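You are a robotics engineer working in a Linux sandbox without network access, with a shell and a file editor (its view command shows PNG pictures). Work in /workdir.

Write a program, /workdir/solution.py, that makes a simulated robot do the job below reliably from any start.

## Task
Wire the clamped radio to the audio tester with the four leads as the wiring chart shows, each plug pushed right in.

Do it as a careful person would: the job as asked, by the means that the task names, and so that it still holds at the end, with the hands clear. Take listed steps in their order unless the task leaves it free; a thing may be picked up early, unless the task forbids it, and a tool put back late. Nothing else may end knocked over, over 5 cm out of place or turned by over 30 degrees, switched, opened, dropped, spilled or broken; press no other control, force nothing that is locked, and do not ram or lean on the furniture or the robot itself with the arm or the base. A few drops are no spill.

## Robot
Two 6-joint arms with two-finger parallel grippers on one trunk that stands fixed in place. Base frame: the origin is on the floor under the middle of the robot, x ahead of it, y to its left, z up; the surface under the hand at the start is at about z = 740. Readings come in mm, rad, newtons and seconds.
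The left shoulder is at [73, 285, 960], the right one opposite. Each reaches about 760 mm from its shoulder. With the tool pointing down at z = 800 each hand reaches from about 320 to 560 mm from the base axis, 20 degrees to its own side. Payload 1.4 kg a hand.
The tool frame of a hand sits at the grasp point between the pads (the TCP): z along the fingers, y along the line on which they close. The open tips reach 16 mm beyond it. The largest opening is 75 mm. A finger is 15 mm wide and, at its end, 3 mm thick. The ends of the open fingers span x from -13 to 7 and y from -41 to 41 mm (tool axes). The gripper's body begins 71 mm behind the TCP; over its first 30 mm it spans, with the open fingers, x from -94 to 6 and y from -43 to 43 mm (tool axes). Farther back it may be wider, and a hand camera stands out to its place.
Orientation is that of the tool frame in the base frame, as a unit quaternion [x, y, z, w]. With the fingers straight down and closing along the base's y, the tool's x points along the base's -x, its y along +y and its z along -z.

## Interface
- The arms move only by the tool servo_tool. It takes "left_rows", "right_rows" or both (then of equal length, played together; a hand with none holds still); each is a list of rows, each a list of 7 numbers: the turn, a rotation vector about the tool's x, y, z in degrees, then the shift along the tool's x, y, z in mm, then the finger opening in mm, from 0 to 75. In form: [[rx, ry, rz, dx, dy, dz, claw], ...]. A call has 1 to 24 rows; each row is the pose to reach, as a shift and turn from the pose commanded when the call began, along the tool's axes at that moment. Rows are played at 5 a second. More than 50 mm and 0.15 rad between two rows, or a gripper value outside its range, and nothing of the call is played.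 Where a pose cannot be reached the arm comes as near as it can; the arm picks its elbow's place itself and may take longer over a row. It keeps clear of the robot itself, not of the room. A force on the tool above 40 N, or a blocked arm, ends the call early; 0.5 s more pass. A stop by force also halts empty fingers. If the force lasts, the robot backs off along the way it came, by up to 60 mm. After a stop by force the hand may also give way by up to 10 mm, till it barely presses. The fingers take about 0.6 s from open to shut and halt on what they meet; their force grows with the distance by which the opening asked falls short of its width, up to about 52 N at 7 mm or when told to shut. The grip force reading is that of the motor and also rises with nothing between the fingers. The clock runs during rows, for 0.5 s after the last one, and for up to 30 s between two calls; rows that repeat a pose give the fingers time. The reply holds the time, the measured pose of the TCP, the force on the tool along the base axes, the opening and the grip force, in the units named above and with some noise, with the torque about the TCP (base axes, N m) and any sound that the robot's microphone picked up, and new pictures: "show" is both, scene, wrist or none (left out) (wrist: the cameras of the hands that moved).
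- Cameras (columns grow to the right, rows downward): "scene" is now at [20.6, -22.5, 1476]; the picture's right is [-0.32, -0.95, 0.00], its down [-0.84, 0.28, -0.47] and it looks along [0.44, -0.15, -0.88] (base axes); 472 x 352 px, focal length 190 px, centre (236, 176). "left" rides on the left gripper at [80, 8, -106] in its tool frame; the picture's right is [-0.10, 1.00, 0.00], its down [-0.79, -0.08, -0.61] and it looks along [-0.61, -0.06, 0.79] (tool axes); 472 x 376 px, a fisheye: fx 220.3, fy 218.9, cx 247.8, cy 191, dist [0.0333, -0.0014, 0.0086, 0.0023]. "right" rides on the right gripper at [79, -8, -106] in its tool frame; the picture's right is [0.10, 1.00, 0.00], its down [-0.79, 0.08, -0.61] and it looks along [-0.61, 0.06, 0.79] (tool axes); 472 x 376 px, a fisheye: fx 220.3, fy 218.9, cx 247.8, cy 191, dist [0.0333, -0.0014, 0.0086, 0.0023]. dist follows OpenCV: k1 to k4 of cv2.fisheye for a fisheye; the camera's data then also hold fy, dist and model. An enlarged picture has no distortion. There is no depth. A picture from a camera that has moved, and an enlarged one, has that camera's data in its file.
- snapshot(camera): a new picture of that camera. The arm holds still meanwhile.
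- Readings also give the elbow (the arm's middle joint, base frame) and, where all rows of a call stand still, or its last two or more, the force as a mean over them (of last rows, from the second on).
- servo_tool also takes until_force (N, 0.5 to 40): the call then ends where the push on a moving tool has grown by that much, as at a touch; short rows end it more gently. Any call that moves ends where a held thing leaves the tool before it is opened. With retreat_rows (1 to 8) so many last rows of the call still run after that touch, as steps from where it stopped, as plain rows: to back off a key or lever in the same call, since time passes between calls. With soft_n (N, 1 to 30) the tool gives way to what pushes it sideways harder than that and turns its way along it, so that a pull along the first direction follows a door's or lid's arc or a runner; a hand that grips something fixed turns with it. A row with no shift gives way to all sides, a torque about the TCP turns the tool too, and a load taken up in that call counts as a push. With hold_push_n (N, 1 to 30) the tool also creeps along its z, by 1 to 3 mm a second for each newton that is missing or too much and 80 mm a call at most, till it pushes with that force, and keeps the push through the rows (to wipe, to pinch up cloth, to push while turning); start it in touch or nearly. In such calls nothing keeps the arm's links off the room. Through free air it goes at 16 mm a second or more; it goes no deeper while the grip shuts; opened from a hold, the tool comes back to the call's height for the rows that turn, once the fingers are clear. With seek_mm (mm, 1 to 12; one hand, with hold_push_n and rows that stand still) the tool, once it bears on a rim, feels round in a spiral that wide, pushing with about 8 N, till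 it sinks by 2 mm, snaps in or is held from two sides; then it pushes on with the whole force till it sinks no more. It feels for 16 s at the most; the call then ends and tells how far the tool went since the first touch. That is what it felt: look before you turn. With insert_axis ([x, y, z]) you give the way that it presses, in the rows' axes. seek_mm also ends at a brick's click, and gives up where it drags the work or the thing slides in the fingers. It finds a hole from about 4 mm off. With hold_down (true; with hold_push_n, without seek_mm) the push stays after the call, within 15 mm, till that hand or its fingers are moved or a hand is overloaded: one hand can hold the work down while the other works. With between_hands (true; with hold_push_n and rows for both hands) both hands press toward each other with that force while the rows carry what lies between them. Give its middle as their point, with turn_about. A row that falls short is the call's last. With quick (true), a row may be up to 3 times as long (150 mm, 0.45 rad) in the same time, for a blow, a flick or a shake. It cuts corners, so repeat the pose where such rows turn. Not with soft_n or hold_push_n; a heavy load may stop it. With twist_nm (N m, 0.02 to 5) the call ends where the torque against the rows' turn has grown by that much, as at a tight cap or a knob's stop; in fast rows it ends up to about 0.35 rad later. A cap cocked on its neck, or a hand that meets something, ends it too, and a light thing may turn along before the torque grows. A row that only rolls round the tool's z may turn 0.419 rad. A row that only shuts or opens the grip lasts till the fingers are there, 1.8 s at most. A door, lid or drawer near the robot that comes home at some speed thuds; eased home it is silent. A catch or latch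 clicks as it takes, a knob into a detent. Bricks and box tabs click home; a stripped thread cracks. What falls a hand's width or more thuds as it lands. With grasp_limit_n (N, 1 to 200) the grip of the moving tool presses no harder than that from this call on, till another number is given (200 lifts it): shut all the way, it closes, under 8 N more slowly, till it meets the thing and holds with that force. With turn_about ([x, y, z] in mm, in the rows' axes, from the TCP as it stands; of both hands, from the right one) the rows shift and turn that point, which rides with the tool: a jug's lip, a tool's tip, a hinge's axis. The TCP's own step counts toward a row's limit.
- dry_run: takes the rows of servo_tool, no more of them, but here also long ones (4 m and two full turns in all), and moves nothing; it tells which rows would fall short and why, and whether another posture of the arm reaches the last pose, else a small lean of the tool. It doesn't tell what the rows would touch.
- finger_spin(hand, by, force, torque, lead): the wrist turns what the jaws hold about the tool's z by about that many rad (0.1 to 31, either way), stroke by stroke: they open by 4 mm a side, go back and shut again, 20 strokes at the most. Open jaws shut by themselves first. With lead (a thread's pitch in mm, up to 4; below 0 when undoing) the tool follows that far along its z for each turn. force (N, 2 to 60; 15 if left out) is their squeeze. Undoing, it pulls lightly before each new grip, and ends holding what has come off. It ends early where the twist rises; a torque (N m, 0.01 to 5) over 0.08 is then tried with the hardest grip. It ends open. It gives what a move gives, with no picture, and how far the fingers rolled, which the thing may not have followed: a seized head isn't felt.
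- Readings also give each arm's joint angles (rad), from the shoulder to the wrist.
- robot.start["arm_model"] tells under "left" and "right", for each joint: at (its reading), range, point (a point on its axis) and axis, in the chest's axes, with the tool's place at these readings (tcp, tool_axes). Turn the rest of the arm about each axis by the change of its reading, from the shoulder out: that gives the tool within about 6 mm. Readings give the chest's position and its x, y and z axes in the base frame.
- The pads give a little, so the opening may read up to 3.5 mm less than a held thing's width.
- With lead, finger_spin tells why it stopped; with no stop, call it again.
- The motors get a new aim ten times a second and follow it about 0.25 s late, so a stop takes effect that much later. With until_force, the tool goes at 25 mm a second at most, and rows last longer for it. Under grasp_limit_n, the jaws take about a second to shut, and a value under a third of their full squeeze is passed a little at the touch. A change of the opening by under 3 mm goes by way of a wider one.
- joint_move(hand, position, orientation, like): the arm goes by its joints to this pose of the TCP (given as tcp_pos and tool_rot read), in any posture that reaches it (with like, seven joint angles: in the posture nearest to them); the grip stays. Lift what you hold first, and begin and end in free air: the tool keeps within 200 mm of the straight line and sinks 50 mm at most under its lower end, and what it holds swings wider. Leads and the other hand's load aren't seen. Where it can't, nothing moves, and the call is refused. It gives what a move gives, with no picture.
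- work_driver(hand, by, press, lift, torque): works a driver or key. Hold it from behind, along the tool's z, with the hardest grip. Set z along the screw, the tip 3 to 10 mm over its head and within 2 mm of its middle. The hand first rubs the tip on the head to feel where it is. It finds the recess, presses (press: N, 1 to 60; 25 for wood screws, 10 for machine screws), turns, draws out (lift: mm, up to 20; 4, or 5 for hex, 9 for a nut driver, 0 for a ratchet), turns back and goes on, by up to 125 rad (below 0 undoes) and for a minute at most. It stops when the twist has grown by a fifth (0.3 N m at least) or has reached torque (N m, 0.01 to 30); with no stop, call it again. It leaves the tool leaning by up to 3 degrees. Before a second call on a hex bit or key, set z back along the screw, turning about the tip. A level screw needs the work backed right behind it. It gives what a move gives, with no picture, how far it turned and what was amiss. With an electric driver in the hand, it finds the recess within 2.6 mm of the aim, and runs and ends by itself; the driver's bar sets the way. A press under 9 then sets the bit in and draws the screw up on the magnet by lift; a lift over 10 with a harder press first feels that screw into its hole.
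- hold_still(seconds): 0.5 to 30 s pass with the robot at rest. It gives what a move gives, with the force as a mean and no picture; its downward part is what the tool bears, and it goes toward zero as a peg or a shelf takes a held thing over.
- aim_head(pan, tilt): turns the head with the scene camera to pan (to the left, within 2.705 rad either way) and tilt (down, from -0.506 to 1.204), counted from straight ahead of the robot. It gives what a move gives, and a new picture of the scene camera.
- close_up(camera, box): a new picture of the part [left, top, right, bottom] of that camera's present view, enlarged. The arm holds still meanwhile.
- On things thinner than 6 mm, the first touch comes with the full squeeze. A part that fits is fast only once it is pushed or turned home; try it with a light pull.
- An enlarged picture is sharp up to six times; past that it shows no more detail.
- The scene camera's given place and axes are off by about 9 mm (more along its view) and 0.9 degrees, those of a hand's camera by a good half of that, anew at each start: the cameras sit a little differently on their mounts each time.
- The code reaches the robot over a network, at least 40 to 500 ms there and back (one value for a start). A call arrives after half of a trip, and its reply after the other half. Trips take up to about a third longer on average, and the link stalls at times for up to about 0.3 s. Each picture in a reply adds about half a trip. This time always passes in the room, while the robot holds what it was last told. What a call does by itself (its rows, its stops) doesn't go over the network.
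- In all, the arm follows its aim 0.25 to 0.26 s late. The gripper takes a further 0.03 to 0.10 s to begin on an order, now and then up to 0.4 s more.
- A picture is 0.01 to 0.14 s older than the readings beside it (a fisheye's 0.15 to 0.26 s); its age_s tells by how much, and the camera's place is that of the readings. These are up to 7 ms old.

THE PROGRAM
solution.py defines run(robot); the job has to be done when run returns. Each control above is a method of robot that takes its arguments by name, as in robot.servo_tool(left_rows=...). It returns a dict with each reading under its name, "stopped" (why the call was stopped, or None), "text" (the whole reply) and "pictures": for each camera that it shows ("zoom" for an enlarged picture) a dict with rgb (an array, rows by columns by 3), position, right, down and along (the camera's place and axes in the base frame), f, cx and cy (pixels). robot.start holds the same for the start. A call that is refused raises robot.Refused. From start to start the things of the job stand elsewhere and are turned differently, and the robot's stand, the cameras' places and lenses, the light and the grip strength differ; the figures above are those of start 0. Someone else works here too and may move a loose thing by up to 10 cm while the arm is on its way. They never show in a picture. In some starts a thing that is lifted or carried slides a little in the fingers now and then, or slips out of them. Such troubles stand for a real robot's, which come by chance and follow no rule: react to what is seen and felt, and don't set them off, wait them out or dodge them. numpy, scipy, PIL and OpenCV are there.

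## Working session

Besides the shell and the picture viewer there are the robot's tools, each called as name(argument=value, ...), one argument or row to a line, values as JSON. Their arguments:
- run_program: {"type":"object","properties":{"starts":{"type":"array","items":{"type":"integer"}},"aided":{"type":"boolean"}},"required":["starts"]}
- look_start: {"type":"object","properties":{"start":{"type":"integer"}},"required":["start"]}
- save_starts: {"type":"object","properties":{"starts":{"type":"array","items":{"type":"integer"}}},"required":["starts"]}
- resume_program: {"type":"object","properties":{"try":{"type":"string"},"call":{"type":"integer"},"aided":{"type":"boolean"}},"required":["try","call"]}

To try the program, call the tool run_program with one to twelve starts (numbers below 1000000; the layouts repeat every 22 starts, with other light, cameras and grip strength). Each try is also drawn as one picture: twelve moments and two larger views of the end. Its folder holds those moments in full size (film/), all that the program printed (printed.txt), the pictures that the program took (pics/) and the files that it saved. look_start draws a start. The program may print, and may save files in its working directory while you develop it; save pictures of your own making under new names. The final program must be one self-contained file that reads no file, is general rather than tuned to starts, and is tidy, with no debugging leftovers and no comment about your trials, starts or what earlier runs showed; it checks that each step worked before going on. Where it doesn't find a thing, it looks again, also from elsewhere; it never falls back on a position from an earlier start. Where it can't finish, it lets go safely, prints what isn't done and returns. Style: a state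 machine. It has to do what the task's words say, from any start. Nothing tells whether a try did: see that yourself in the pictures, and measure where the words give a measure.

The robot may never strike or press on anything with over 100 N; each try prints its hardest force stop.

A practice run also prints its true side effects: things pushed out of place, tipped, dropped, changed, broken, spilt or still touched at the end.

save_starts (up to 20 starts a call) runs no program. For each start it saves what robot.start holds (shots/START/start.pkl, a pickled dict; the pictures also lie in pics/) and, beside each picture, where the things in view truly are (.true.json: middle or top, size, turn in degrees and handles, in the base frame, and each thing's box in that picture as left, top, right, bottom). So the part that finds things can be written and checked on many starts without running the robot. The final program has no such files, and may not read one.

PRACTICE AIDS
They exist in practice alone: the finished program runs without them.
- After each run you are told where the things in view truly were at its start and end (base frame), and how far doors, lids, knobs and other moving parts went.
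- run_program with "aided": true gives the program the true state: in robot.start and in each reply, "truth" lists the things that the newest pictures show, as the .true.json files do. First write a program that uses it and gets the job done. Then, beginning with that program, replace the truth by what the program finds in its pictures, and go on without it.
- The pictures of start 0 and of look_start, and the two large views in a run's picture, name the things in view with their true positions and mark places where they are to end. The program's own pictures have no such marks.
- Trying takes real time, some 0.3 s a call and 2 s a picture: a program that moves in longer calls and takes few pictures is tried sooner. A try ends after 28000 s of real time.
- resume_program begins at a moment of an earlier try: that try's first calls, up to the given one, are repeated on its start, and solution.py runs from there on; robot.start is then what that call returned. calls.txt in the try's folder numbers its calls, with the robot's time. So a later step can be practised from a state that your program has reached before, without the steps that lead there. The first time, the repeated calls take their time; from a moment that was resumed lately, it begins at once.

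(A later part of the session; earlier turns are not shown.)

View /workdir/tmp/a.png

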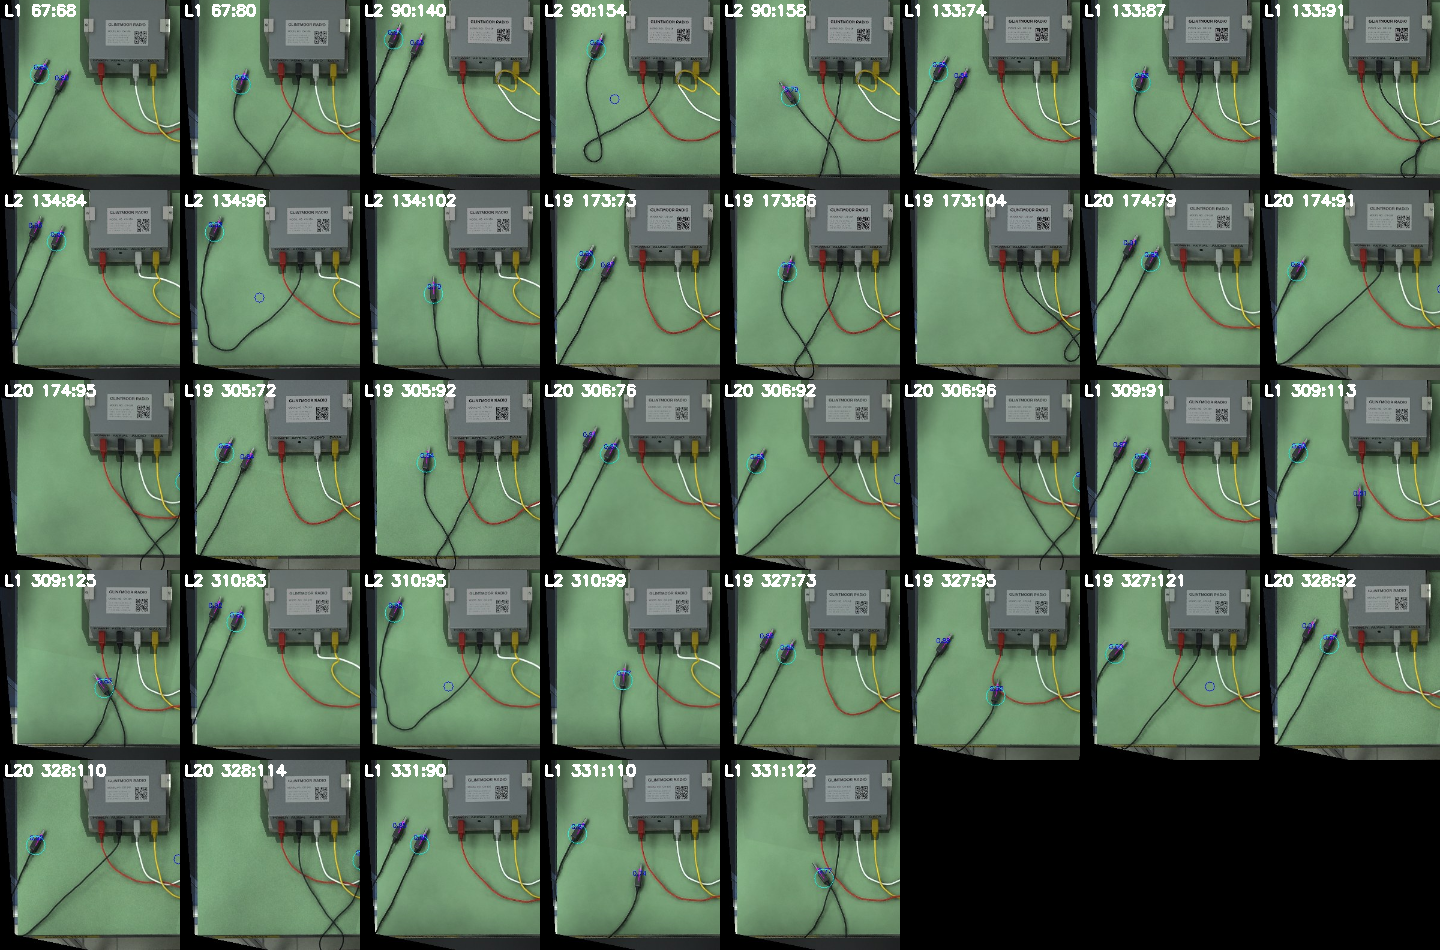

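```bash
cd /workdir; awk '$1>=480 && $1<=690' runs/031_start327/log.txt | cut -c1-170; grep -n "black plug" runs/031_start327/printed.txt | head
```

```text
 480.1 [73] JOB black left -> radio cost 46.4 lean 35 roll 0 at [475.5 139.4] -30 true 484 144 747 yaw -27 tilt 90
 496.5   [74] offset [ 8.7  1.1 -5.4]
 501.9   [75] bench  q 0.87 0.91 at [480.8 145.2 750.6] -29 rel [ -2.9   7.4 -61.4  -0.4  -1.6   1.4]  true 484 144 747 yaw -27 tilt 90
 504.4   [76] bench  q 0.88 0.93 at [479.1 143.3 749.6] -28 rel [ -0.7  -2.1 -21.7   1.   -2.9   0.6]  true 484 144 747 yaw -27 tilt 90
 507.0   [77] bench  q 0.87 0.89 at [476.9 140.7 750.3] -28 rel [ 0.4 -3.9  0.1  2.  -3.1  0.1]  true 484 144 747 yaw -27 tilt 90
 510.2   shut 14.5 11.2
 513.8   gap 13.9
 516.1   [78] hand  q 0.75 0.75 at [378.2  16.7 822.9] 0 rel [-1.3 -0.1  1.3 -0.  -3.   0.1] [-1.6  1.3] true 389 27 817 yaw 2 tilt 59
 518.5   [79] miss [-32.3  12.1 -18.8] tilt [0.3 1.3 1.1] true 432 23 770 yaw 1 tilt 86
 521.3   [80] miss [-21.4   2.6  -4.2] tilt [ 1.   1.2 -0.7] true 443 15 784 yaw 0 tilt 86
 523.7   [81] miss [-9.5  4.4 -4.3] tilt [ 1.2  0.9 -0.3] true 455 16 784 yaw 0 tilt 86
 526.2   [82] miss [-6.2  0.5 -0.5] tilt [ 0.3  0.2 -0.2] true 458 13 787 yaw 0 tilt 87
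 526.2 ENTER
 530.0   [83] miss [ 3.7  1.8 -2. ] tilt [ 1.2  1.6 -0.8] true 468 14 787 yaw 0 tilt 85
 530.0 BACK_OFF
 534.5   [84] hand  q 0.78 0.77 at [386.3   9.  827.6] -0 rel [-1.7 -0.2  1.5 -0.  -3.   0.1] [-2.   1.5] true 396 17 821 yaw 2 tilt 60
 536.9   [85] miss [-30.9  12.9 -17.5] tilt [-0.1  0.8  1.6] true 433 24 771 yaw 2 tilt 86
 539.7   [86] miss [-16.   -0.4   1.5] tilt [-0.1  0.2 -0.1] true 449 11 790 yaw 0 tilt 87
 542.2   [87] miss [-8.7 -2.2  0.7] tilt [ 0.2  0.5 -0.5] true 456 10 788 yaw 0 tilt 87
 544.4   [88] miss [-5.  -0.8  2.3] tilt [-0.1 -0.3  0.1] true 460 11 789 yaw 1 tilt 88
 544.4 ENTER
 548.2   [89] miss [ 3.1  2.2 -2.5] tilt [ 1.   1.8 -0.7] true 467 15 786 yaw 0 tilt 85
 548.2 BACK_OFF
 552.8   [90] hand  q 0.81 0.77 at [384.3  11.6 825.1] -1 rel [-1.8 -0.2  1.3  0.  -3.   0.1] [-2.1  1.4] true 394 20 819 yaw 2 tilt 60
 557.5   sway
 557.5   [91] miss [-30.9  13.1 -15.6] tilt [0.3 0.9 1.7] true 433 24 773 yaw 2 tilt 86
 560.3   [92] miss [-16.4  -1.   -0.4] tilt [-0.  -0.2 -0.2] true 448 11 788 yaw 0 tilt 87
 562.7   [93] miss [-6.1 -0.1 -1.9] tilt [ 0.1 -0.  -0.3] true 458 12 786 yaw 0 tilt 87
 562.7 ENTER
 566.5   [94] miss [ 3.   1.5 -6.2] tilt [ 1.2  1.3 -0.9] true 467 14 782 yaw 0 tilt 85
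 566.5 BACK_OFF
 569.4 !! back_off Interrupted the plug does not go in
 569.4 RECOVER
 574.7   stopped in row 7 (left hand): the force on the tool changed by as much as w
 582.7 [95] JOB black left -> radio cost 47.3 lean 35 roll 0 at [372.   65.9] -12 true 377 70 750 yaw -10 tilt 90
 597.8   [96] bench  q 0.82 0.90 at [373.   63.7 751.9] -10 rel [ -2.2   0.3 -61.5  20.3  -2.8   2. ]  true 377 70 750 yaw -10 tilt 90
 600.9   [97] bench  q 0.86 0.93 at [369.6  61.1 752.8] -10 rel [ -3.8  -4.9 -17.5  20.2  -3.9   1.1]  true 377 70 750 yaw -10 tilt 90
 605.7   sway
 605.7   [98] bench  q 0.89 0.92 at [367.3  61.1 754.1] -10 rel [-2.6 -0.7  0.4 21.2 -3.4  0.7]  true 377 70 750 yaw -10 tilt 90
 608.5   shut 14.3 12.2
 611.8   gap 13.9
 613.5   [99] hand  q 0.81 0.88 at [383.3  10.9 829. ] -1 rel [-5.5 -0.3 -0.5  0.  -3.2  0.1] [-2.9 -0.7] true 393 19 823 yaw 2 tilt 59
 615.9   [100] miss [-30.9  13.8 -19.5] tilt [0.2 0.7 1.5] true 433 25 770 yaw 2 tilt 85
 618.6   [101] miss [-16.3   0.1  -0.9] tilt [ 0.2  0.5 -0.2] true 449 12 788 yaw 0 tilt 85
 621.0   [102] miss [-9.1 -2.4 -2. ] tilt [ 0.2  0.2 -0.8] true 456 10 786 yaw 0 tilt 86
 623.2   [103] miss [-5.6  0.   0.1] tilt [ 0.1 -0.1 -0.1] true 459 13 788 yaw 1 tilt 86
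 623.2 ENTER
 627.0   [104] miss [ 4.6 -0.9 -0.5] tilt [ 0.9  1.5 -0.7] true 469 11 788 yaw 0 tilt 84
 627.0 BACK_OFF
 631.5   [105] hand  q 0.79 0.85 at [384.6  10.4 823.8] -1 rel [-4.6 -0.2 -0.9 -0.  -3.3  0.1] [-2.  -1.2] true 394 19 819 yaw 2 tilt 59
 634.1   [106] miss [-31.1  14.4 -16.1] tilt [-0.1  0.1  1.3] true 432 26 774 yaw 2 tilt 85
 636.9   [107] miss [-16.1  -0.8   0.4] tilt [-0.1  0.1 -0.3] true 448 12 790 yaw 0 tilt 85
 639.3   [108] miss [-5.8  0.6  1.8] tilt [-0.2  0.  -0.4] true 458 13 790 yaw 1 tilt 85
 641.4   [109] miss [-5.8  1.5  1.1] tilt [-0.1  0.1  0.3] true 458 14 789 yaw 1 tilt 86
 641.4 ENTER
 645.2   [110] miss [ 4.2  1.2 -2.8] tilt [ 0.8  1.4 -0.8] true 467 14 786 yaw 0 tilt 84
 645.2 BACK_OFF
 649.7   [111] hand  q 0.82 0.85 at [383.6  11.6 825.2] -0 rel [-4.6 -0.2 -0.9 -0.  -3.3  0.1] [-2.  -1.2] true 393 20 820 yaw 2 tilt 59
 652.1   [112] miss [-30.1  13.  -16.9] tilt [0.1 0.4 1.4] true 433 24 773 yaw 2 tilt 85
 654.9   [113] miss [-14.4  -1.6   2.2] tilt [-0.2 -0.5  0. ] true 449 10 791 yaw 1 tilt 86
 657.2   [114] miss [-7.9 -3.9  0.7] tilt [-0.1  0.2 -0.6] true 456 8 789 yaw 0 tilt 85
 659.2   [115] miss [-5.1 -2.9  1. ] tilt [-0.2 -0.  -0.1] true 458 9 789 yaw 1 tilt 86
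 659.2 ENTER
 662.9   [116] miss [12.7 -0.9  0.5] tilt [ 0.8  0.9 -0.3] true 476 11 789 yaw 0 tilt 85
 662.9 PUSH
 667.3   [117] miss [17.4 -1.1  0.6] tilt [ 1.3  2.  -0.9] true 481 11 789 yaw 0 tilt 84
 673.0   [118] miss [22.2 -1.2  0.8] tilt [ 1.5  0.7 -0.7] true 486 11 788 yaw 0 tilt 86
 678.7   heard snap
 678.7   [119] miss [33.2 -1.4  0.3] tilt [ 1.1 -1.  -0.7] true 497 11 787 yaw 0 tilt 88
 683.4   [120] miss [33.5 -1.2  0.5] tilt [ 0.7 -1.3 -0.4] true 497 11 787 yaw 0 tilt 88
 683.4 RELEASE
```

```bash
cd /workdir; for r in 028 029 030 031; do bash dev/brief.sh $r | grep -E "^==|<" | grep -B1 "<" | grep -v "^--" | cut -c1-200; done
```

```text
== 029_start300
21.9 [4] white right -> radio lean 20 roll -21 at [409.6 149.9] 90 |bbb shut 17.2 11.5~ h.......E.< h.....E.P.< h.....E.P*. OK
558.5 [102] black left -> radio lean 20 roll 0 at [354.1 176.9] 0 |bbb h~.~~~..E.< h...E.P*. OK
== 029_start303
430.9 [78] black right -> tester lean 35 roll -14 at [418.1 128.2] 42 |~bbbb shut 16.8 10.7 h...E.< h...E.P*. OK b1.0 r1.0 y1.0 r1.0 w1.0 b1.0 w1.0 y1.0
== 029_start305
384.9 [72] black left -> radio lean 35 roll 7 at [494.6 201.3] -30 |bbb h...E~.P.. [stop]~.< h...E.P.*. OK
480.3 [92] black right -> tester lean 35 roll 14 at [470.6 147.3] -6 |bbb h...E.< h....E.P*. OK y1.0 y1.0 b1.0 b1.0 w1.0 w1.0 r1.0 r1.0
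== 029_start306
561.7 [76] black left -> radio lean 35 roll -7 at [492.4 198.3] -30 |~b~~~bb h.~~~.~~~.E.< h~~...E.P~~~.*. OK
== 029_start307
485.3 [94] black right -> tester lean 25 roll 0 at [349.6  41.1] -36 |b replanned (array([25.,  0.]), False) bbbb h.....E.P. [stop]. [stop].< h.......E.P*. OK y1.0 y1.0 r1.0 r1.0 w1.0 w1.0 b1.0 b1.0
== 030_start309
18.7 [4] white right -> tester lean 20 roll 7 at [ 402.1 -203.9] -90 |bbb h..~..E.P.< h...E.P.< h~...E.P*.. OK
422.1 [91] black left -> radio lean 35 roll 0 at [418.6 214.6] -30 |bbb h.....E.< h...E.< h...E.< !!back_off the plug does not go in [note] [note]
== 030_start313
338.3 [76] black left -> radio lean 35 roll 0 at [512.4  99.2] 6 |bb~~~b~~~b h~..~...~.E.< h.~~~..E.P~~~.*~~~.. OK
469.2 [100] black right -> tester lean 35 roll -7 at [521.4  40.7] 6 |bbbbb h...E.< h...E.P*.. OK y1.0 w1.0 r1.0 w1.0 r1.0 b1.0 b1.0 y1.0
== 030_start314
380.5 [76] black left -> radio lean 35 roll 0 at [535.1 182.3] 24 |b~~bb h.......E.< h~~~.....E.P*.. OK
== 030_start315
373.7 [77] black left -> radio lean 35 roll 0 at [540.5 124. ] 18 |bbb h~....E.< h.....~.E.P*.. OK
== 030_start317
358.2 [58] red right -> radio lean 35 roll 0 at [283.5  83.2] 78 |bbb h....E.< h......E.P*.. OK
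== 030_start318
637.5 [94] black right -> tester lean 35 roll 0 at [408.8  52.7] 24 |bbbb h...E.< h...E.P*.. OK b1.0 r1.0 w1.0 y1.0 w1.0 r1.0 y1.0 b1.0
== 030_start319
514.9 [105] black right -> tester lean 35 roll 0 at [454.4  59.9] 18 |bbb h.......E.< h....E.P. [stop].* [stop].. OK r1.0 y1.0 b1.0 b1.0 w1.0 w1.0 r1.0 y1.0
== 030_start321
376.0 [84] black left -> radio lean 35 roll 0 at [432.  252.4] -12 |bbb h....E.< h....E.P*~.. OK
== 031_start320
266.9 [56] yellow right -> radio lean 35 roll 0 at [ 385.5 -247.2] 36 |bbbbb h...E.P.< h....E.P.< h...E.P.< !!back_off the plug does not go in
535.2 [121] black right -> tester lean 35 roll 21 at [543.  103.8] 24 |~bbbbb shut 17.5 11.6 h...E.< h...E.P.* [stop]~.. OK y1.0 b1.0 w1.0 r1.0 b1.0 w1.0 r1.0 y1.0
== 031_start322
425.4 [70] red right -> radio lean 35 roll 7 at [261.7  94.7] 72 |bbb h...~....E.< h....~.E.P*.. OK
== 031_start326
491.3 [84] black right -> tester lean 35 roll -14 at [479.7  15. ] 12 |bbb h...E.< h...E.P*.. OK w1.0 r1.0 w1.0 y1.0 b1.0 b1.0 y1.0 r1.0
== 031_start327
480.1 [73] black left -> radio lean 35 roll 0 at [475.5 139.4] -30 |bbb h....E.< h....E.< h~...E.< !!back_off the plug does not go in
582.7 [95] black left -> radio lean 35 roll 0 at [372.   65.9] -12 |bb~b h....E.< h....E.< h....E.P..*.. OK
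== 031_start328
296.1 [46] white right -> radio lean 20 roll -21 at [428.8  97.9] 102 |bbb~ h......E.<~ h....E.P.*.. OK
561.4 [92] black left -> radio lean 35 roll -7 at [488.8 198.4] -30 |bbb~ h...E.< h.....E.P*.. OK
701.1 [114] black right -> tester lean 35 roll 0 at [424.3 -83.6] 0 |~bbbb h...E.< h....E.P*.. OK r1.0 y1.0 b1.0 w1.0 w1.0 r1.0 y1.0 b1.0
== 031_start329
676.0 [110] black right -> tester lean 25 roll 0 at [390.2  31.9] -30 |bbBbb h..~.E.P. [stop]. [stop]~.< h......E~.P. [stop]. [stop]~.< h.....E.< !!back_off the plug does not go in
964.4 [156] black right -> tester lean 35 roll 7 at [ 331.7 -361.1] -54 |bbbb h....E.P. [stop]. [stop]~.< h....E.P*.~. OK r1.0 r1.0 b1.0 y1.0 b1.0 y1.0 w1.0 w1.0
== 031_start330
474.4 [72] black left -> radio lean 35 roll 0 at [521.3 161. ] 24 |bb~b~~~b~~~b~~~b~ h.~~~.~~~.~~~..E~~.< h~.~~~.~...~~~.E~~~.P*~~~.~~~. OK
793.3 [105] black right -> tester lean 25 roll 0 at [ 374.3 -176.5] -36 |bbb h...E.< h....E.P. [stop]. [stop]~.< h....E.P. [stop]. [stop].< !!back_off the plug does not go in [note] [note] [note]
918.8 [132] black right -> tester lean 35 roll 0 at [ 347.3 -406. ] -54 |bbbb h~...E.< h...E.< h...E.< !!back_off the plug does not go in [note] [note] [note]
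== 031_start331
315.5 [69] red right -> radio lean 25 roll 0 at [270.4 133.4] 126 |~~b~bbb h......E.< h~....E.P*.. OK
398.0 [90] black left -> radio lean 35 roll 0 at [409.9 220.4] -30 |bbb h...E.< h...E.< h...E.< !!back_off the plug does not go in [note] [note] [note] [note]
== 031_start333
206.8 [33] white right -> radio lean 35 roll 0 at [363.5  33.5] 78 |~bbb h......E.< h....E.P.< h....E.P*.. OKTraceback (most recent call last):
  File "<stdin>", line 3, in <module>
FileNotFoundError: [Errno 2] No such file or directory: '/workdir/runs/028*/log.txt'
```

```bash
cd /workdir; grep -l "seek_mm" -r dev runs/*/solution.py 2>/dev/null | head -20; ls dev; cat dev/hook.py | head -120
```

```text
runs/012_start12/solution.py
__pycache__
base.py
brief.sh
build.sh
draw.py
exp_pinch.py
gt.py
hook.py
parts
parts_018
parts_019
parts_020
parts_021
parts_023
parts_024
parts_025
parts_029
parts_030
sheet.py
show.py
sol.py
sol_020.py
sub.py
sv.py
t_bench.py
t_bias.py
t_black.py
t_cast.py
t_chain.py
t_chain2.py
t_depth.py
t_gt.py
t_hand.py
t_hand2.py
t_lag.py
t_lay2.py
t_lay22.py
t_moves.py
t_multi.py
t_one.py
t_pinch.py
t_plan2.py
t_route.py
t_route2.py
t_seat.py
t_still.py
t_sway.py
t_tips.py
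t_trace.py
t_track.py
t_tug.py
t_units.py
t_why.py
top.py
vis.py
# ================= development hooks =================
import os, pickle, time, traceback, sys
np.set_printoptions(precision=1, suppress=True, linewidth=220)
DBG = {'n': 0, 't': 0.0, 'truth': None, 'state': '', 'W': None, 'reply': None, 'pic': None}
os.makedirs('dbg', exist_ok=True)
LOG = open('log.txt', 'w', buffering=1)
def log(*a): print(f"{DBG['t']:6.1f}", *a, file=LOG)
def _six(T): return np.r_[T[:3, 3], np.degrees(turn_of(T[:3, :3]))]
def _dots(im, px, col, r=0.9):
    for u in np.asarray(px).reshape(-1, 2):
        if np.abs(u).max() < 5000: cv2.circle(im, tuple(int(x) for x in np.round(u * 16)), int(r * 16), col, -1, cv2.LINE_AA, 4)
def _save(tag, im, text='', **data):
    DBG['n'] += 1; name = f"dbg/{DBG['n']:03d}_{tag}"
    im = im.copy(); cv2.putText(im, f"{DBG['n']} {tag} {text}", (3, 13), 0, 0.42, (0, 255, 255), 1, cv2.LINE_AA)
    cv2.imwrite(name + '.jpg', im[:, :, ::-1], [cv2.IMWRITE_JPEG_QUALITY, 88])
    if data: pickle.dump(data, open(name + '.pkl', 'wb'))
    return DBG['n']
def _vd(v): return {k: x for k, x in v.__dict__.items() if k != 'image'}
def _wrap(cls, name, after):
    f = getattr(cls, name)
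    def g(self, *a, **k):
        r = f(self, *a, **k)
        try: after(self, r, *a, **k)
        except Exception: log('HOOK', traceback.format_exc())
        return r
    setattr(cls, name, g)
def _true(colour, p):
    ts = [t for t in DBG['truth'] or [] if t['name'] == colour + ' plug']
    if not ts: return ''
    t = min(ts, key=lambda t: norm(np.array(t['centre']) - p)); return "true %d %d %d yaw %d tilt %d" % (*t['centre'], (t['yaw'] + 270) % 360 - 180, t['tilt'])
def _plug(tag):
    def after(self, T, guess, *a):
        im = self.view.rgb.copy(); job = DBG['W'].job; X = T if T is not None else getattr(self, 'last', T)
        if X is not None:
            _dots(im, self.view.project(place(X, self.outline(X)[0][::2])), (255, 0, 255) if T is not None else (255, 0, 0))
            _dots(im, self.view.project(place(X, [[15 + PIN_LENGTH[job.colour], 0, 0]])), (0, 255, 255), 2)
        n = _save(tag, im, f'{self.quality[0]:.2f} {self.quality[1]:.2f}', view=_vd(self.view), guess=guess, T=T, tool=job.arm.tool, colour=job.colour, gap=job.arm.gap, args=a)
        if X is not None:
            rel = _six(inv(job.arm.tool @ inv(job.hold.pose)) @ X)
            log(f'  [{n}] {tag} {"" if T is not None else "NONE"} q {self.quality[0]:.2f} {self.quality[1]:.2f} at {X[:3, 3]} {np.degrees(heading(X)):.0f} rel {rel}', _six(inv(guess) @ X)[[0, 2]] if tag == 'hand' else '', _true(job.colour, X[:3, 3]))
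    return after
def _fit(self, r, *a):
    if r[1] > getattr(self, 'quality', (-9,))[0]: self.last, self.quality = r[0], (r[1], self.scores(r[0], np.zeros((1, 3)), 1.2)[0])
_wrap(PlugFinder, 'fit', _fit)
_wrap(PlugFinder, 'on_bench', _plug('bench')); _wrap(PlugFinder, 'in_hand', _plug('hand'))
def _learn(self, T, view, hidden):
    im = view.rgb.copy(); im[hidden > 0] //= 2
    if T is not None: _dots(im, view.project(place(T, np.r_[self.rim, SOCKETS])), (255, 0, 255))
    n = _save('learn', im, view=_vd(view), hidden=hidden, pose=self.pose, name=self.name, T=T)
    log(f'  [{n}] learn', self.name, np.round(getattr(self, 'quality', 0), 2).tolist(), None if T is None else _six(T), 'guess', _six(self.pose))
_wrap(Panel, 'learn', _learn)
MOVES = []
_glide = Arm.glide
def glide(self, poses, *a, **k):
    rec = dict(state=DBG['state'], side=self.side, n=DBG['n'], t=DBG['t'], q0=self.joints, unsure=self.unsure, dist=apart(self.aim, poses[-1])[0])
    _glide(self, poses, *a, **k)
    rec.update(q=self.joints, lag=self.turns(self.tool, poses[-1]), model=self.lag, err=self.tool[:3, 3] - poses[-1][:3, 3]); MOVES.append(rec); pickle.dump(MOVES, open('dbg/moves.pkl', 'wb'))
Arm.glide = glide
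_look = Arm.look
def look(self, points):
    DBG['view'] = _look(self, points); return DBG['view']
Arm.look = look
_find_cable = Wiring.find_cable
def find_cable(self, pinch):
    r = None
    try:
        r = _find_cable(self, pinch); return r
    finally:
        v = DBG['view']; im = v.rgb.copy(); _dots(im, v.project(place(pinch, [[0, 0, 14]])), (255, 0, 0), 2)
        if r is not None: _dots(im, v.project(place(r, [[x, 0, 14] for x in (-8, 0, 8)])), (255, 0, 255), 2)
        n = _save('cable', im, view=_vd(v), pinch=pinch, tool=self.job.arm.tool); log(f'  [{n}] cable', None if r is None else _six(inv(pinch) @ r))
Wiring.find_cable = find_cable
_wrap(Wiring, 'presence', lambda self, r, c, n: log('  presence', c, n, round(float(r), 2)))
_wrap(Wiring, 'lift', lambda self, r, arm, plug: log('  gap', arm.gap))
_wrap(Planner, 'job', lambda self, r, c, n, p, arms: len(arms) == 1 and log('  replanned', r and (np.degrees([r.hold.lean, r.hold.roll]), r.spot is not None)))
_wrap(Arm, 'grip', lambda self, r, o, **k: o < 5 and log('  shut', self.gap, DBG['reply'][self.side + '_grasp_force']))
_wrap(Panel, 'track', lambda self, T, view, hidden, guess, reach: DBG.update(track=(self, T, view, hidden, guess, reach)))
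def _sight(self, ok, *a):
    P, T, view, hidden, guess, reach = DBG['track']; im = view.rgb.copy(); arm = self.job.arm; X = arm.tool @ self.grip
    cv2.drawContours(im, cv2.findContours(hidden, cv2.RETR_LIST, cv2.CHAIN_APPROX_NONE)[0], -1, (0, 120, 255), 1)
    if T is not None: _dots(im, view.project(place(T, P.rim)), (255, 0, 255)); _dots(im, view.project(place(T, SOCKETS)), (255, 128, 0), 1.6)
    _dots(im, view.project(place(X, PlugFinder(view, self.job.colour).outline(X)[0][::2])), (0, 255, 0))
    _dots(im, view.project(place(X, [[15 + PIN_LENGTH[self.job.colour], 0, 0]])), (0, 255, 255), 1.6)
    n = _save('sight', im, f"{DBG['state']} {self.miss if T is not None else 'NONE'}", view=_vd(view), hidden=hidden, guess=guess, reach=reach, name=P.name, T=T, tool=arm.tool, grip=self.grip, colour=self.job.colour, gap=arm.gap)
    if T is None: log(f'  [{n}] sight NONE', np.round(getattr(P, 'quality', 0), 2).tolist())
    else: log(f'  [{n}] miss', self.miss, 'tilt', _six(inv(T) @ X)[3:], _true(self.job.colour, X[:3, 3]))
_wrap(Wiring, 'sight', _sight)
def _choose(self, job):
    L = self.layout; b = L.bench; im = L.rgb.copy(); im[~L.seen] = im[~L.seen] * 0.6
    for c in COLOURS:
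        for sc, T in L.plugs(c) if any((c, u) not in self.work.seated for u in UNITS) else []:
            a, e = b.cells(place(T, [[0, 0, 0], [30, 0, 0]])).astype(int); cv2.arrowedLine(im, tuple(map(int, a)), tuple(map(int, e)), (255, 0, 255), 1)
            cv2.putText(im, f'{sc:.2f}', (int(a[0]) - 10, int(a[1]) - 9), 0, 0.33, (0, 0, 255), 1)
    pt = lambda T: tuple(int(x) for x in b.cells(T[:3, 3])); text = 'None'
    if isinstance(job, Job):
        cv2.circle(im, pt(job.plug), 16, (0, 255, 255), 1); h = job.hold
        if job.spot is not None: cv2.circle(im, pt(job.spot), 8, (0, 0, 255), 1)
        text = f'{job.colour} {job.arm.side} -> {job.unit}{"" if job.spot is None else " RELAY"} cost {job.cost:.1f} lean {np.degrees(h.lean):.0f} roll {np.degrees(h.roll):.0f}{" back" * h.backward}' + ('' if job.spot is None else f' spot {job.spot[:2, 3]} {np.degrees(heading(job.spot)):.0f}')
        extra = f'at {job.plug[:2, 3]} {np.degrees(heading(job.plug)):.0f} ' + _true(job.colour, job.plug[:3, 3])
    elif job:
        cv2.arrowedLine(im, pt(job.tool), pt(shifted(job.tool, job.pull)), (0, 255, 255), 1); text = f'tug {job.colour} {job.arm.side}'; extra = f'{job.tool[:2, 3]} by {job.pull[:2]}'
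    else: extra = ''
    n = _save('layout', im, text, layout=dict(rgb=L.rgb, seen=L.seen, bench=(b.front, b.back, b.right, b.left)), panels={k: p.pose for k, p in self.work.panels.items()}, seated=set(self.work.seated), sockets=self.work.sockets, failures=dict(self.work.failures))
    log(f'[{n}] JOB', text, extra)
_wrap(Planner, 'choose', _choose)
_camera_offset = camera_offset
def camera_offset(view, tool, gap):
    r = _camera_offset(view, tool, gap); n = _save('tips', view.rgb, view=_vd(view), tool=tool, gap=gap); log(f'  [{n}] offset', r); return r
for _s in State:
    if _s is not State.DONE:
        def _mk(name, f):
            def g(self):
                DBG['state'] = name
                if name not in ('choose', 'line_up', 'carry', 'grasp', 'approach'): log(name.upper())
                try: return f(self)
                except Exception as e: log('!!', name, type(e).__name__, str(e)[:160]); raise
            return g
        setattr(Wiring, _s.name.lower(), _mk(_s.name.lower(), getattr(Wiring, _s.name.lower())))
class _Robot:
    def __init__(self, robot): self._r = robot; self.start = robot.start; self.Refused = robot.Refused; self.calls = self.pics = 0
```

```bash
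cd /workdir; bash dev/brief.sh 031_start329 | cut -c1-220; bash dev/brief.sh 031_start330 | cut -c1-220; bash dev/brief.sh 031_start325 | cut -c1-220
```

```text
== 031_start329
~
28.2 [5] white right -> tester lean 35 roll 21 at [ 466.7 -430.1] -84 |bbb~bbbbb !!grasp the fingers do not get down to the plug
78.5 [14] white right -> radio lean 30 roll -7 at [442.7 -83.6] 90 |bbb h....E.P*.. OK
150.1 [26] white right -> tester lean 30 roll 0 at [ 411.2 -326.6] -54 |bbb h....E.P*.. OK
218.5 [38] yellow right -> tester lean 25 roll 0 at [ 385.7 -425.6] -84 |bbb h......E.P*~.. OK
292.8 [52] yellow right -> radio lean 30 roll 0 at [357.2  15.4] 90 |bbb h....E.P.* [stop].. OK
368.4 [65] red right -> tester lean 25 roll 0 at [ 330.2 -439.1] -90 |bbb h....E.P*.. OK
434.8 [77] red right -> radio lean 35 roll 0 at [327.2  79.9] 90 |bbbb~ h~....E.P*.. OK
513.1 [90] tug black left [555.9 187.4] by [-187.9  -68.4] |~ shut 3.2 3.2
559.6 [93] tug black left [509.1 136.6] by [-187.9  -68.4] | shut 3.2 3.3
597.6 [95] black right -> radio lean 35 roll 0 at [420.2  70.9] 12 |~bbbb h......E.P*.. OK
676.0 [110] black right -> tester lean 25 roll 0 at [390.2  31.9] -30 |bbBbb h..~.E.P. [stop]. [stop]~.< h......E~.P. [stop]. [stop]~.< h.....E.< !!back_off the plug does not go in
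826.0 [142] black right -> tester lean 35 roll 0 at [ 396.2 -383.6] -42 |~bbb shut 20.2 6.9 !!grasp the fingers did not shut on the plug alone
861.8 [146] black right -> tester lean 25 roll 0 at [ 391.7 -380.6] -42 |bbb shut 19.8 13.9 !!grasp the fingers did not shut on the plug alone
894.9 [150] tug black right [ 365.7 -343.8] by [-65.8  23.9] | shut 3.2 3.0
930.6 [152] black right -> tester lean 30 roll 0 at [ 330.2 -358.1] -54 |bbb shut 19.4 6.3 !!grasp the fingers did not shut on the plug alone
964.4 [156] black right -> tester lean 35 roll 7 at [ 331.7 -361.1] -54 |bbbb h....E.P. [stop]. [stop]~.< h....E.P*.~. OK r1.0 r1.0 b1.0 y1.0 b1.0 y1.0 w1.0 w1.0
1071.7 END seated 8 rounds 22 calls 559 pics 237 real 1841 cpu 240
== 031_start330
23.4 [4] white right -> radio lean 30 roll 0 at [357.8 -83.5] 78 |bbb h~...E.P*.. OK
93.2 [15] white right -> tester lean 25 roll 0 at [ 254.3 -338.5] -102 |b~bb h...E.P*.. OK
165.5 [26] yellow right -> radio lean 35 roll 0 at [320.3 -16. ] 72 |bbb h...E.P.*.. OK
235.5 [38] yellow right -> tester lean 25 roll 0 at [ 312.8 -448. ] -90 |bb~~b h...E.P*.. OK
306.2 [49] red right -> tester lean 35 roll 0 at [ 293.3 -562. ] -84 | [stop] !!approach stopped in row 2 (right hand): the force on th
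329.0 [50] red right -> radio lean 30 roll 7 at [234.8 -38.5] 96 |bbb h...E.P*.~. OK
398.2 [61] red right -> tester lean 30 roll 0 at [ 275.3 -434.5] -84 |b~~~bb h~...E.P*.. OK
474.4 [72] black left -> radio lean 35 roll 0 at [521.3 161. ] 24 |bb~b~~~b~~~b~~~b~ h.~~~.~~~.~~~..E~~.< h~.~~~.~...~~~.E~~~.P*~~~.~~~. OK
716.1 [99] black left -> tester RELAY lean 30 roll -21 spot [ 372.3 -192. ] -34 at [548.3 107. ] 24 |~~~bbbb~~~b laid
793.3 [105] black right -> tester lean 25 roll 0 at [ 374.3 -176.5] -36 |bbb h...E.< h....E.P. [stop]. [stop]~.< h....E.P. [stop]. [stop].< !!back_off the plug does not go in [note] [note] [note]
918.8 [132] black right -> tester lean 35 roll 0 at [ 347.3 -406. ] -54 |bbbb h~...E.< h...E.< h...E.< !!back_off the plug does not go in [note] [note] [note]
1016.2 [152] black right -> tester lean 20 roll -14 at [ 317.3 -377.5] -42 |bbbb h....E.P*.. OK b1.0 y1.0 w1.0 r1.0 y1.0 r1.0 b1.0 w1.0
1081.9 END seated 8 rounds 16 calls 604 pics 258 real 1794 cpu 194
== 031_start325
~
20.6 [5] yellow right -> tester lean 25 roll 7 at [ 406.9 -309.2] -84 |b~~~bb h...E.P*.. OK
88.8 [16] white right -> radio lean 35 roll 0 at [373.9 -51.2] 60 |bbb h...E.P*.. OK
146.8 [27] yellow right -> radio lean 20 roll 0 at [351.4  83.8] 96 |b~~~bb h...E.P*.. OK
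214.8 [38] white right -> tester lean 25 roll 0 at [ 306.4 -283.7] -78 |bbb h...E.P*.. OK
267.1 [49] red right -> radio lean 20 roll -14 at [387.4 115.3] 84 |~bb~~b shut 16.9 11.7 h...~.~..E.P*.~. OK
341.3 [63] red right -> tester lean 25 roll 0 at [ 366.4 -375.2] -84 |bbb h...E.P*.. OK
394.5 [74] tug black left [557.7 231.9] by [-187.9  -68.4] | shut 3.4 2.6
433.0 [77] tug black left [490.7 201. ] by [-200.    0.] | shut 3.2 3.3
465.9 [79] black left -> radio lean 35 roll 0 at [369.4 151.3] -42 |~bbb~bbbb !!grasp the fingers do not get down to the plug
503.7 [87] black left -> radio lean 25 roll 0 at [369.4 151.3] -42 |bbb h...E.P*.. OK
557.6 [98] black right -> tester lean 35 roll 0 at [394.9 146.8] 42 |bbb h...E.P*.. OK w1.0 y1.0 b1.0 w1.0 r1.0 y1.0 b1.0 r1.0
612.9 END seated 8 rounds 13 calls 371 pics 159 real 1193 cpu 156
```

```bash
cd /workdir; awk '$1>=676 && $1<=830' runs/031_start329/log.txt | cut -c1-150; echo; awk '$1>=793' runs/031_start330/log.txt | cut -c1-150 | grep -v presence
```

```text
 676.0 [110] JOB black right -> tester cost 51.4 lean 25 roll 0 at [390.2  31.9] -30 true 406 19 747 yaw -32 tilt 90
 692.1   [111] bench  q 0.77 0.72 at [395.3  49.1 752.5] -31 rel [ -6.5  12.8 -62.1   5.    0.8  -0.8]  true 406 19 747 yaw -32 tilt 90
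 695.3   [112] bench  q 0.72 0.73 at [391.5  46.9 752.1] -31 rel [ -4.6  -4.9 -18.9   7.1   0.4  -0.6]  true 406 19 747 yaw -32 tilt 90
 698.1   [113] bench NONE q 0.57 0.71 at [387.6  45.4 752.1] -46 rel [ -6.   -9.5 -11.3   5.2   2.7 -15.5]  true 406 19 747 yaw -32 tilt 90
 700.5   [114] bench  q 0.82 0.83 at [391.6  42.4 753.4] -30 rel [  0.7   1.  -11.2   7.6   0.8   1.3]  true 406 16 747 yaw -31 tilt 90
 703.1   [115] bench  q 0.81 0.80 at [391.8  40.2 753.2] -29 rel [ 0.7 -3.  -0.4  6.6  0.8  1.3]  true 407 15 747 yaw -29 tilt 90
 706.0   shut 14.8 12.9
 709.6   gap 14.0
 713.6   [116] hand  q 0.75 0.66 at [ 384.4 -372.8  825. ] -0 rel [ 0.9 -0.   2.9  0.   0.5  0. ] [0.2 3.3] true 393 -367 821 yaw -1 tilt 67
 715.9   [117] miss [-35.7   5.1 -14.7] tilt [-0.4  2.5 -1.1] true 429 -369 777 yaw -1 tilt 84
 718.9   [118] miss [-15.3   0.8   3.9] tilt [-0.   1.   0.5] true 450 -373 793 yaw 1 tilt 87
 724.0   sway
 724.0   [119] miss [-6.7 -0.9  1.1] tilt [-0.2  0.3 -0. ] true 459 -375 790 yaw 0 tilt 88
 724.0 ENTER
 727.9   [120] miss [11.9  0.6 -0.5] tilt [0.3 0.6 0.1] true 477 -373 787 yaw 0 tilt 87
 727.9 PUSH
 732.8   [121] miss [19.7  0.7 -0.5] tilt [0.4 1.7 0.1] true 485 -373 788 yaw 0 tilt 87
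 736.6   stopped in row 10 (right hand): the arm was blocked; the commanded pose is 
 736.6   [122] miss [19.5  0.3 -1.6] tilt [0.7 4.1 0. ] true 485 -373 788 yaw 0 tilt 85
 740.6   stopped in row 11 (right hand): the arm was blocked; the commanded pose is 
 743.2   sway
 743.2   [123] miss [29.2  0.6 -1.3] tilt [ 0.2  1.1 -0.1] true 494 -373 787 yaw 0 tilt 89
 743.2 BACK_OFF
 747.7   [124] hand  q 0.65 0.66 at [ 367.  -371.1  817.9] 1 rel [ 3.9 -0.   0.3  0.   0.8  0. ] [3.1 0.8] true 374 -366 817 yaw -1 tilt 58
 750.0   [125] miss [-36.    2.7 -14.2] tilt [-0.6  6.3 -0.5] true 427 -370 777 yaw 0 tilt 80
 753.2   [126] miss [-13.2   1.6   6.6] tilt [-0.1 -0.6  0.9] true 448 -372 793 yaw 1 tilt 87
 755.5   [127] miss [-3.9 -2.  10.6] tilt [-0.2 -1.2  0. ] true 457 -375 795 yaw 0 tilt 88
 757.5   [128] miss [-5.7  0.6  3.9] tilt [-0.2  0.   0. ] true 456 -373 791 yaw 0 tilt 87
 759.7   [129] miss [-2.5  0.2  5. ] tilt [-0.2 -0.7  0.1] true 459 -373 792 yaw 0 tilt 87
 761.7   [130] miss [-4.8  0.6  3.5] tilt [-0.1 -0.3  0.2] true 457 -373 791 yaw 0 tilt 87
 761.7 ENTER
 768.4   sway
 768.4   [131] miss [11.5  0.5  0.2] tilt [0.2 0.3 0. ] true 475 -373 788 yaw 0 tilt 86
 768.4 PUSH
 773.3   [132] miss [21.2  0.1 -0.4] tilt [-0.   1.2  0.1] true 483 -373 788 yaw 0 tilt 85
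 777.2   stopped in row 10 (right hand): the arm was blocked; the commanded pose is 
 777.2   [133] miss [22.4  0.7 -2.2] tilt [0.2 3.7 0.1] true 484 -373 789 yaw 0 tilt 85
 781.3   stopped in row 12 (right hand): the arm was blocked; the commanded pose is 
 783.8   sway
 783.8   [134] miss [24.2  0.2 -1.7] tilt [-0.   1.5 -0.2] true 486 -373 788 yaw 0 tilt 87
 783.8 BACK_OFF
 788.5   [135] hand  q 0.77 0.70 at [ 379.1 -374.2  823. ] 0 rel [2.5 0.2 1.5 0.  0.8 0.1] [1.7 1.9] true 386 -369 821 yaw -1 tilt 63
 790.8   [136] miss [-35.9   1.9 -14.8] tilt [-0.3  6.1 -0.6] true 428 -372 775 yaw 0 tilt 82
 794.0   [137] miss [-13.5   0.6  -1.8] tilt [0.2 0.1 0.8] true 450 -374 785 yaw 1 tilt 88
 796.2   [138] miss [-5.1 -2.5  2.8] tilt [ 0.  -0.3  0. ] true 458 -376 789 yaw 0 tilt 89
 798.5   [139] miss [-3.9 -0.7  0.9] tilt [ 0.1 -0.5  0.2] true 459 -374 787 yaw 0 tilt 89
 800.7   [140] miss [-5.5 -0.2 -1. ] tilt [-0.2 -0.1 -0.1] true 457 -374 786 yaw 0 tilt 88
 800.7 ENTER
 805.0   [141] miss [ 5.1  0.  -2.4] tilt [-0.1  1.9 -0.1] true 468 -373 786 yaw 0 tilt 87
 805.0 BACK_OFF
 808.1 !! back_off Interrupted the plug does not go in
 808.1 RECOVER
 812.7   stopped in row 6 (right hand): the force on the tool changed by as much as 
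 814.3   stopped in row 3 (right hand): the force on the tool changed by as much as 
 815.9   stopped in row 3 (right hand): the force on the tool changed by as much as 
 817.4   stopped in row 3 (right hand): the force on the tool changed by as much as 
 826.0 [142] JOB black right -> tester cost 52.1 lean 35 roll 0 at [ 396.2 -383.6] -42 true 409 -389 751 yaw -41 tilt 90

 793.3 [105] JOB black right -> tester cost 51.2 lean 25 roll 0 at [ 374.3 -176.5] -36 true 386 -181 748 yaw -36 tilt 81
 808.1   [106] bench  q 0.71 0.72 at [ 380.3 -177.8  736.2] -37 rel [  5.2  -3.  -75.8  -1.5   3.2  -1.2]  true 386 -181 748 yaw -36 tilt 81
 811.5   [107] bench  q 0.73 0.78 at [ 384.4 -180.6  738.4] -38 rel [  4.    1.2 -17.3  -1.3   4.8  -0.3]  true 386 -181 748 yaw -36 tilt 81
 814.0   [108] bench  q 0.74 0.77 at [ 385.2 -181.3  739.4] -38 rel [ 0.8 -0.8 -0.9 -1.4  5.9  0.2]  true 386 -181 748 yaw -36 tilt 81
 817.4   shut 14.7 11.7
 820.9   gap 14.0
 823.4   [109] hand  q 0.58 0.59 at [ 330.3 -369.8  824. ] -0 rel [-5.5  0.3  3.2  0.   5.8 -0.1] [-6.7  3.4] true 335 -371 826 yaw 0 tilt 66
 825.7   [110] miss [-28.4  -1.5  10.9] tilt [-2.4 -1.5  0.1] true 382 -376 796 yaw 0 tilt 85
 828.6   [111] miss [-18.3  -0.8  -2.9] tilt [-0.5  0.5 -0. ] true 393 -374 784 yaw 1 tilt 84
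 831.1   [112] miss [-4.6 -0.8 -0.8] tilt [0.2 0.2 0. ] true 406 -375 786 yaw 0 tilt 84
 831.1 ENTER
 835.1   [113] miss [ 6.7 -0.2 -3.9] tilt [-0.   1.6 -0.4] true 417 -374 784 yaw 0 tilt 82
 835.1 BACK_OFF
 839.7   [114] hand  q 0.49 0.65 at [ 337.4 -374.2  813. ] 0 rel [-1.7  0.3 -0.1 -0.   5.9  0. ] [-2.6  0.6] true 339 -376 818 yaw 0 tilt 64
 841.9   [115] miss [-29.9  -1.5   5.7] tilt [-2.6 -0.7  0.2] true 376 -376 794 yaw 0 tilt 85
 844.8   [116] miss [-14.3   0.4   2.4] tilt [0.2 0.1 0.4] true 392 -374 791 yaw 1 tilt 84
 847.2   [117] miss [-5.3 -3.2  3.8] tilt [-0.  -0.3 -0.4] true 401 -376 792 yaw 0 tilt 84
 849.3   [118] miss [-5.7  0.   3.4] tilt [-0.1 -0.2 -0. ] true 401 -374 792 yaw 0 tilt 84
 849.3 ENTER
 853.7   [119] miss [15.4  0.8 -0. ] tilt [-0.3 -0.3  0. ] true 422 -373 789 yaw 0 tilt 84
 853.7 PUSH
 858.6   [120] miss [22.  -0.1 -0.6] tilt [ 0.3  0.9 -0.2] true 429 -373 790 yaw 0 tilt 83
 862.5   stopped in row 10 (right hand): the arm was blocked; the commanded pose is 
 862.5   [121] miss [23.2  0.4 -1.4] tilt [ 0.3  3.7 -0.2] true 431 -373 791 yaw 0 tilt 80
 866.8   stopped in row 12 (right hand): the arm was blocked; the commanded pose is 
 869.2   sway
 869.2   [122] miss [24.6  1.1 -1.5] tilt [ 0.1  2.  -0.5] true 432 -373 790 yaw 0 tilt 82
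 869.2 BACK_OFF
 873.5   [123] hand  q 0.48 0.63 at [ 328.9 -370.   814.6] 0 rel [-1.6  0.2 -0.4  0.   5.8  0.1] [-2.4  0.3] true 331 -371 820 yaw 0 tilt 63
 875.9   [124] miss [-28.8   0.4   9.6] tilt [-2.4 -0.9  0.5] true 377 -374 798 yaw 1 tilt 85
 878.9   [125] miss [-13.2  -0.4   2.2] tilt [-0.2 -0.7  0.4] true 393 -375 791 yaw 1 tilt 85
 881.2   [126] miss [-7.9 -1.9 -0.8] tilt [-0.  -0.1 -0.1] true 399 -375 788 yaw 0 tilt 84
 883.2   [127] miss [-5.9  0.9 -1.6] tilt [ 0.1  0.1 -0.2] true 401 -373 788 yaw 0 tilt 84
 883.2 ENTER
 887.3   [128] miss [18.6  0.9 -0.5] tilt [-0.1 -0.7  0.4] true 425 -373 789 yaw 1 tilt 85
 887.3 PUSH
 892.1   [129] miss [22.2  0.4 -1.1] tilt [-0.   1.1 -0. ] true 429 -373 790 yaw 0 tilt 83
 896.1   stopped in row 10 (right hand): the arm was blocked; the commanded pose is 
 896.1   [130] miss [24.2  0.7 -2. ] tilt [0.  3.2 0.1] true 432 -373 790 yaw 0 tilt 81
 900.2   stopped in row 12 (right hand): the arm was blocked; the commanded pose is 
 900.2   [131] miss [24.7  0.3 -1.6] tilt [ 0.2  2.3 -0.3] true 432 -373 790 yaw 0 tilt 82
 900.2 BACK_OFF
 903.0 !! back_off Interrupted the plug does not go in
 903.0 RECOVER
 904.8   note right hand out of reach, approached as far as the arm can: row 4 (row 4: the arm would meet the robot's body; short by 23.0 mm and 0.0 r
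 905.9   note right hand out of reach, approached as far as the arm can: row 1 (row 1: the arm would meet the robot's body; short by 24.0 mm and 0.035
 907.3   note right hand out of reach, approached as far as the arm can: row 3 (row 3: the arm would meet the robot's body; short by 7.0 mm and 0.0 ra
 918.8 [132] JOB black right -> tester cost 53.0 lean 35 roll 0 at [ 347.3 -406. ] -54 true 353 -402 751 yaw 34 tilt 98
 934.5   [133] bench  q 0.80 0.83 at [ 345.2 -390.9  746. ] -56 rel [-14.1   7.1 -66.3  -0.   -1.1  -1.4]  true 353 -402 751 yaw 34 tilt 98
 937.1   [134] bench  q 0.87 0.94 at [ 343.3 -387.8  747.1] -55 rel [ -6.5  -0.2 -17.8   0.7  -2.3   0.8]  true 353 -402 751 yaw 34 tilt 98
 939.5   [135] bench  q 0.86 0.99 at [ 345.7 -391.1  744.8] -55 rel [ 3.8 -0.7 -2.   0.6 -4.8 -0.1]  true 353 -402 751 yaw 34 tilt 98
 941.5   [136] bench  q 0.87 0.97 at [ 346.7 -393.8  744.2] -56 rel [ 1.3 -4.2 -2.1  0.2 -5.8 -0.5]  true 353 -402 751 yaw 34 tilt 98
 944.3   shut 14.3 11.1
 947.8   gap 13.6
 950.4   [137] hand  q 0.64 0.73 at [ 337.5 -373.7  820.1] -1 rel [ 2.3 -0.  -4.3  0.  -5.7 -0.1] [ 0.8 -2.3] true 347 -375 818 yaw -85 tilt 61
 955.3   sway
 955.3   [138] miss [-28.7  -1.9   2.8] tilt [-2.3 -0.3  0.1] true 385 -375 788 yaw -43 tilt 88
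 958.1   [139] miss [-17.2   1.2  -2.3] tilt [-0.2  0.3 -0.2] true 398 -373 783 yaw -88 tilt 87
 960.6   [140] miss [-7.3 -1.2 -1. ] tilt [ 0.   0.3 -0.2] true 409 -375 785 yaw -92 tilt 87
 960.6 ENTER
 964.6   [141] miss [ 1.7  1.2 -7.3] tilt [ 0.2  2.  -0.4] true 417 -372 780 yaw -94 tilt 85
 964.6 BACK_OFF
 969.6   [142] hand  q 0.67 0.72 at [ 338.3 -374.7  821.7] 0 rel [ 2.1  0.1 -4.   0.  -5.7  0. ] [ 0.6 -2. ] true 348 -377 819 yaw -86 tilt 61
 971.9   [143] miss [-30.8  -1.9   2.6] tilt [-2.  -0.5  0.1] true 385 -376 787 yaw -50 tilt 88
 974.8   [144] miss [-17.9   0.4  -2.9] tilt [-0.1  0.1  0.1] true 398 -373 783 yaw -92 tilt 87
 977.3   [145] miss [-7.2  2.5 -1. ] tilt [0.2 0.1 0.1] true 408 -371 785 yaw -96 tilt 87
 977.3 ENTER
 981.4   [146] miss [ 1.9  4.1 -7. ] tilt [ 0.1  2.3 -0.4] true 417 -369 780 yaw -93 tilt 85
 981.4 BACK_OFF
 986.2   [147] hand  q 0.68 0.71 at [ 333.8 -374.4  820.3] -0 rel [ 1.9  0.  -3.7 -0.  -5.8  0. ] [ 0.5 -1.6] true 344 -376 817 yaw -87 tilt 61
 988.5   [148] miss [-29.6  -0.8   3.9] tilt [-2.2 -0.3  0.5] true 386 -375 788 yaw -50 tilt 88
 991.4   [149] miss [-13.8  -0.4  -0.5] tilt [-0.2 -0.   0.4] true 402 -374 784 yaw -91 tilt 87
 993.7   [150] miss [-7.1 -2.5 -1.2] tilt [ 0.  -0.1  0. ] true 408 -376 784 yaw -95 tilt 87
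 993.7 ENTER
 997.8   [151] miss [ 1.7 -1.7 -6.4] tilt [ 0.1  2.7 -0.5] true 417 -375 780 yaw -95 tilt 85
 997.8 BACK_OFF
1000.9 !! back_off Interrupted the plug does not go in
1000.9 RECOVER
1002.6   note right hand out of reach, approached as far as the arm can: row 4 (row 4: the arm would meet the robot's body; short by 27.0 mm and 0.017
1003.7   note right hand out of reach, approached as far as the arm can: row 1 (row 1: the arm would meet the robot's body; short by 29.0 mm and 0.017
1004.8   note right hand out of reach, approached as far as the arm can: row 1 (row 1: the arm would meet the robot's body; short by 3.0 mm and 0.0 ra
1016.2 [152] JOB black right -> tester cost 54.1 lean 20 roll -14 at [ 317.3 -377.5] -42 true 327 -377 747 yaw 26 tilt 90
1032.6   [153] bench  q 0.75 0.80 at [ 318.4 -366.4  741.1] -45 rel [ -7.2   4.7 -69.6   1.1   2.   -2.8]  true 327 -377 747 yaw 26 tilt 90
1036.3   [154] bench  q 0.84 0.87 at [ 317.4 -366.9  743.8] -45 rel [  2.4   1.8 -13.1   2.    1.6  -0.6]  true 327 -377 747 yaw 26 tilt 90
1038.4   [155] bench  q 0.91 0.95 at [ 318.5 -370.3  742.6] -45 rel [ 3.2 -0.2 -1.7  0.8  2.  -0.5]  true 327 -377 747 yaw 26 tilt 90
1040.4   [156] bench  q 0.91 0.98 at [ 319.1 -371.3  742. ] -45 rel [ 3.8 -0.6 -2.2  0.7  1.4 -1.3]  true 327 -377 747 yaw 26 tilt 90
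1042.9   shut 14.7 12.2
1046.3   gap 14.0
1048.4   [157] hand  q 0.70 0.60 at [ 335.5 -372.3  823.5] -0 rel [  1.7   0.1  -0.2 -14.    1.7  -0.2] [-2.2  2.1] true 344 -373 826 yaw -82 tilt 75
1050.5   [158] miss [-26.6   0.4   9.1] tilt [-2.6 -1.7  0.4] true 386 -374 795 yaw 22 tilt 91
1053.3   [159] miss [-17.2   0.1  -2.3] tilt [-0.2  0.5 -0.1] true 396 -374 785 yaw -106 tilt 89
1055.8   [160] miss [-6.  -2.2  0.7] tilt [ 0.  -0.1 -0.4] true 407 -376 788 yaw -128 tilt 89
1058.0   [161] miss [-5.6 -1.4  0.8] tilt [ 0.1 -0.1 -0.1] true 408 -375 788 yaw -128 tilt 89
1058.0 ENTER
1062.3   [162] miss [14.8  0.7 -0.8] tilt [-0.1 -0.3 -0. ] true 428 -373 786 yaw -119 tilt 89
1062.3 PUSH
1067.2   heard snap
1067.2   [163] miss [33.2  0.5 -0.8] tilt [-0.7 -1.3  0.2] true 447 -373 786 yaw 81 tilt 90
1072.3   [164] miss [33.6  0.8 -1. ] tilt [ 0.1 -1.2  0.2] true 447 -373 786 yaw -173 tilt 90
1072.3 RELEASE
1081.9 INSPECT
1081.9 FINISH
1081.9 END seated 8 rounds 16 calls 604 pics 258 real 1794 cpu 194
```

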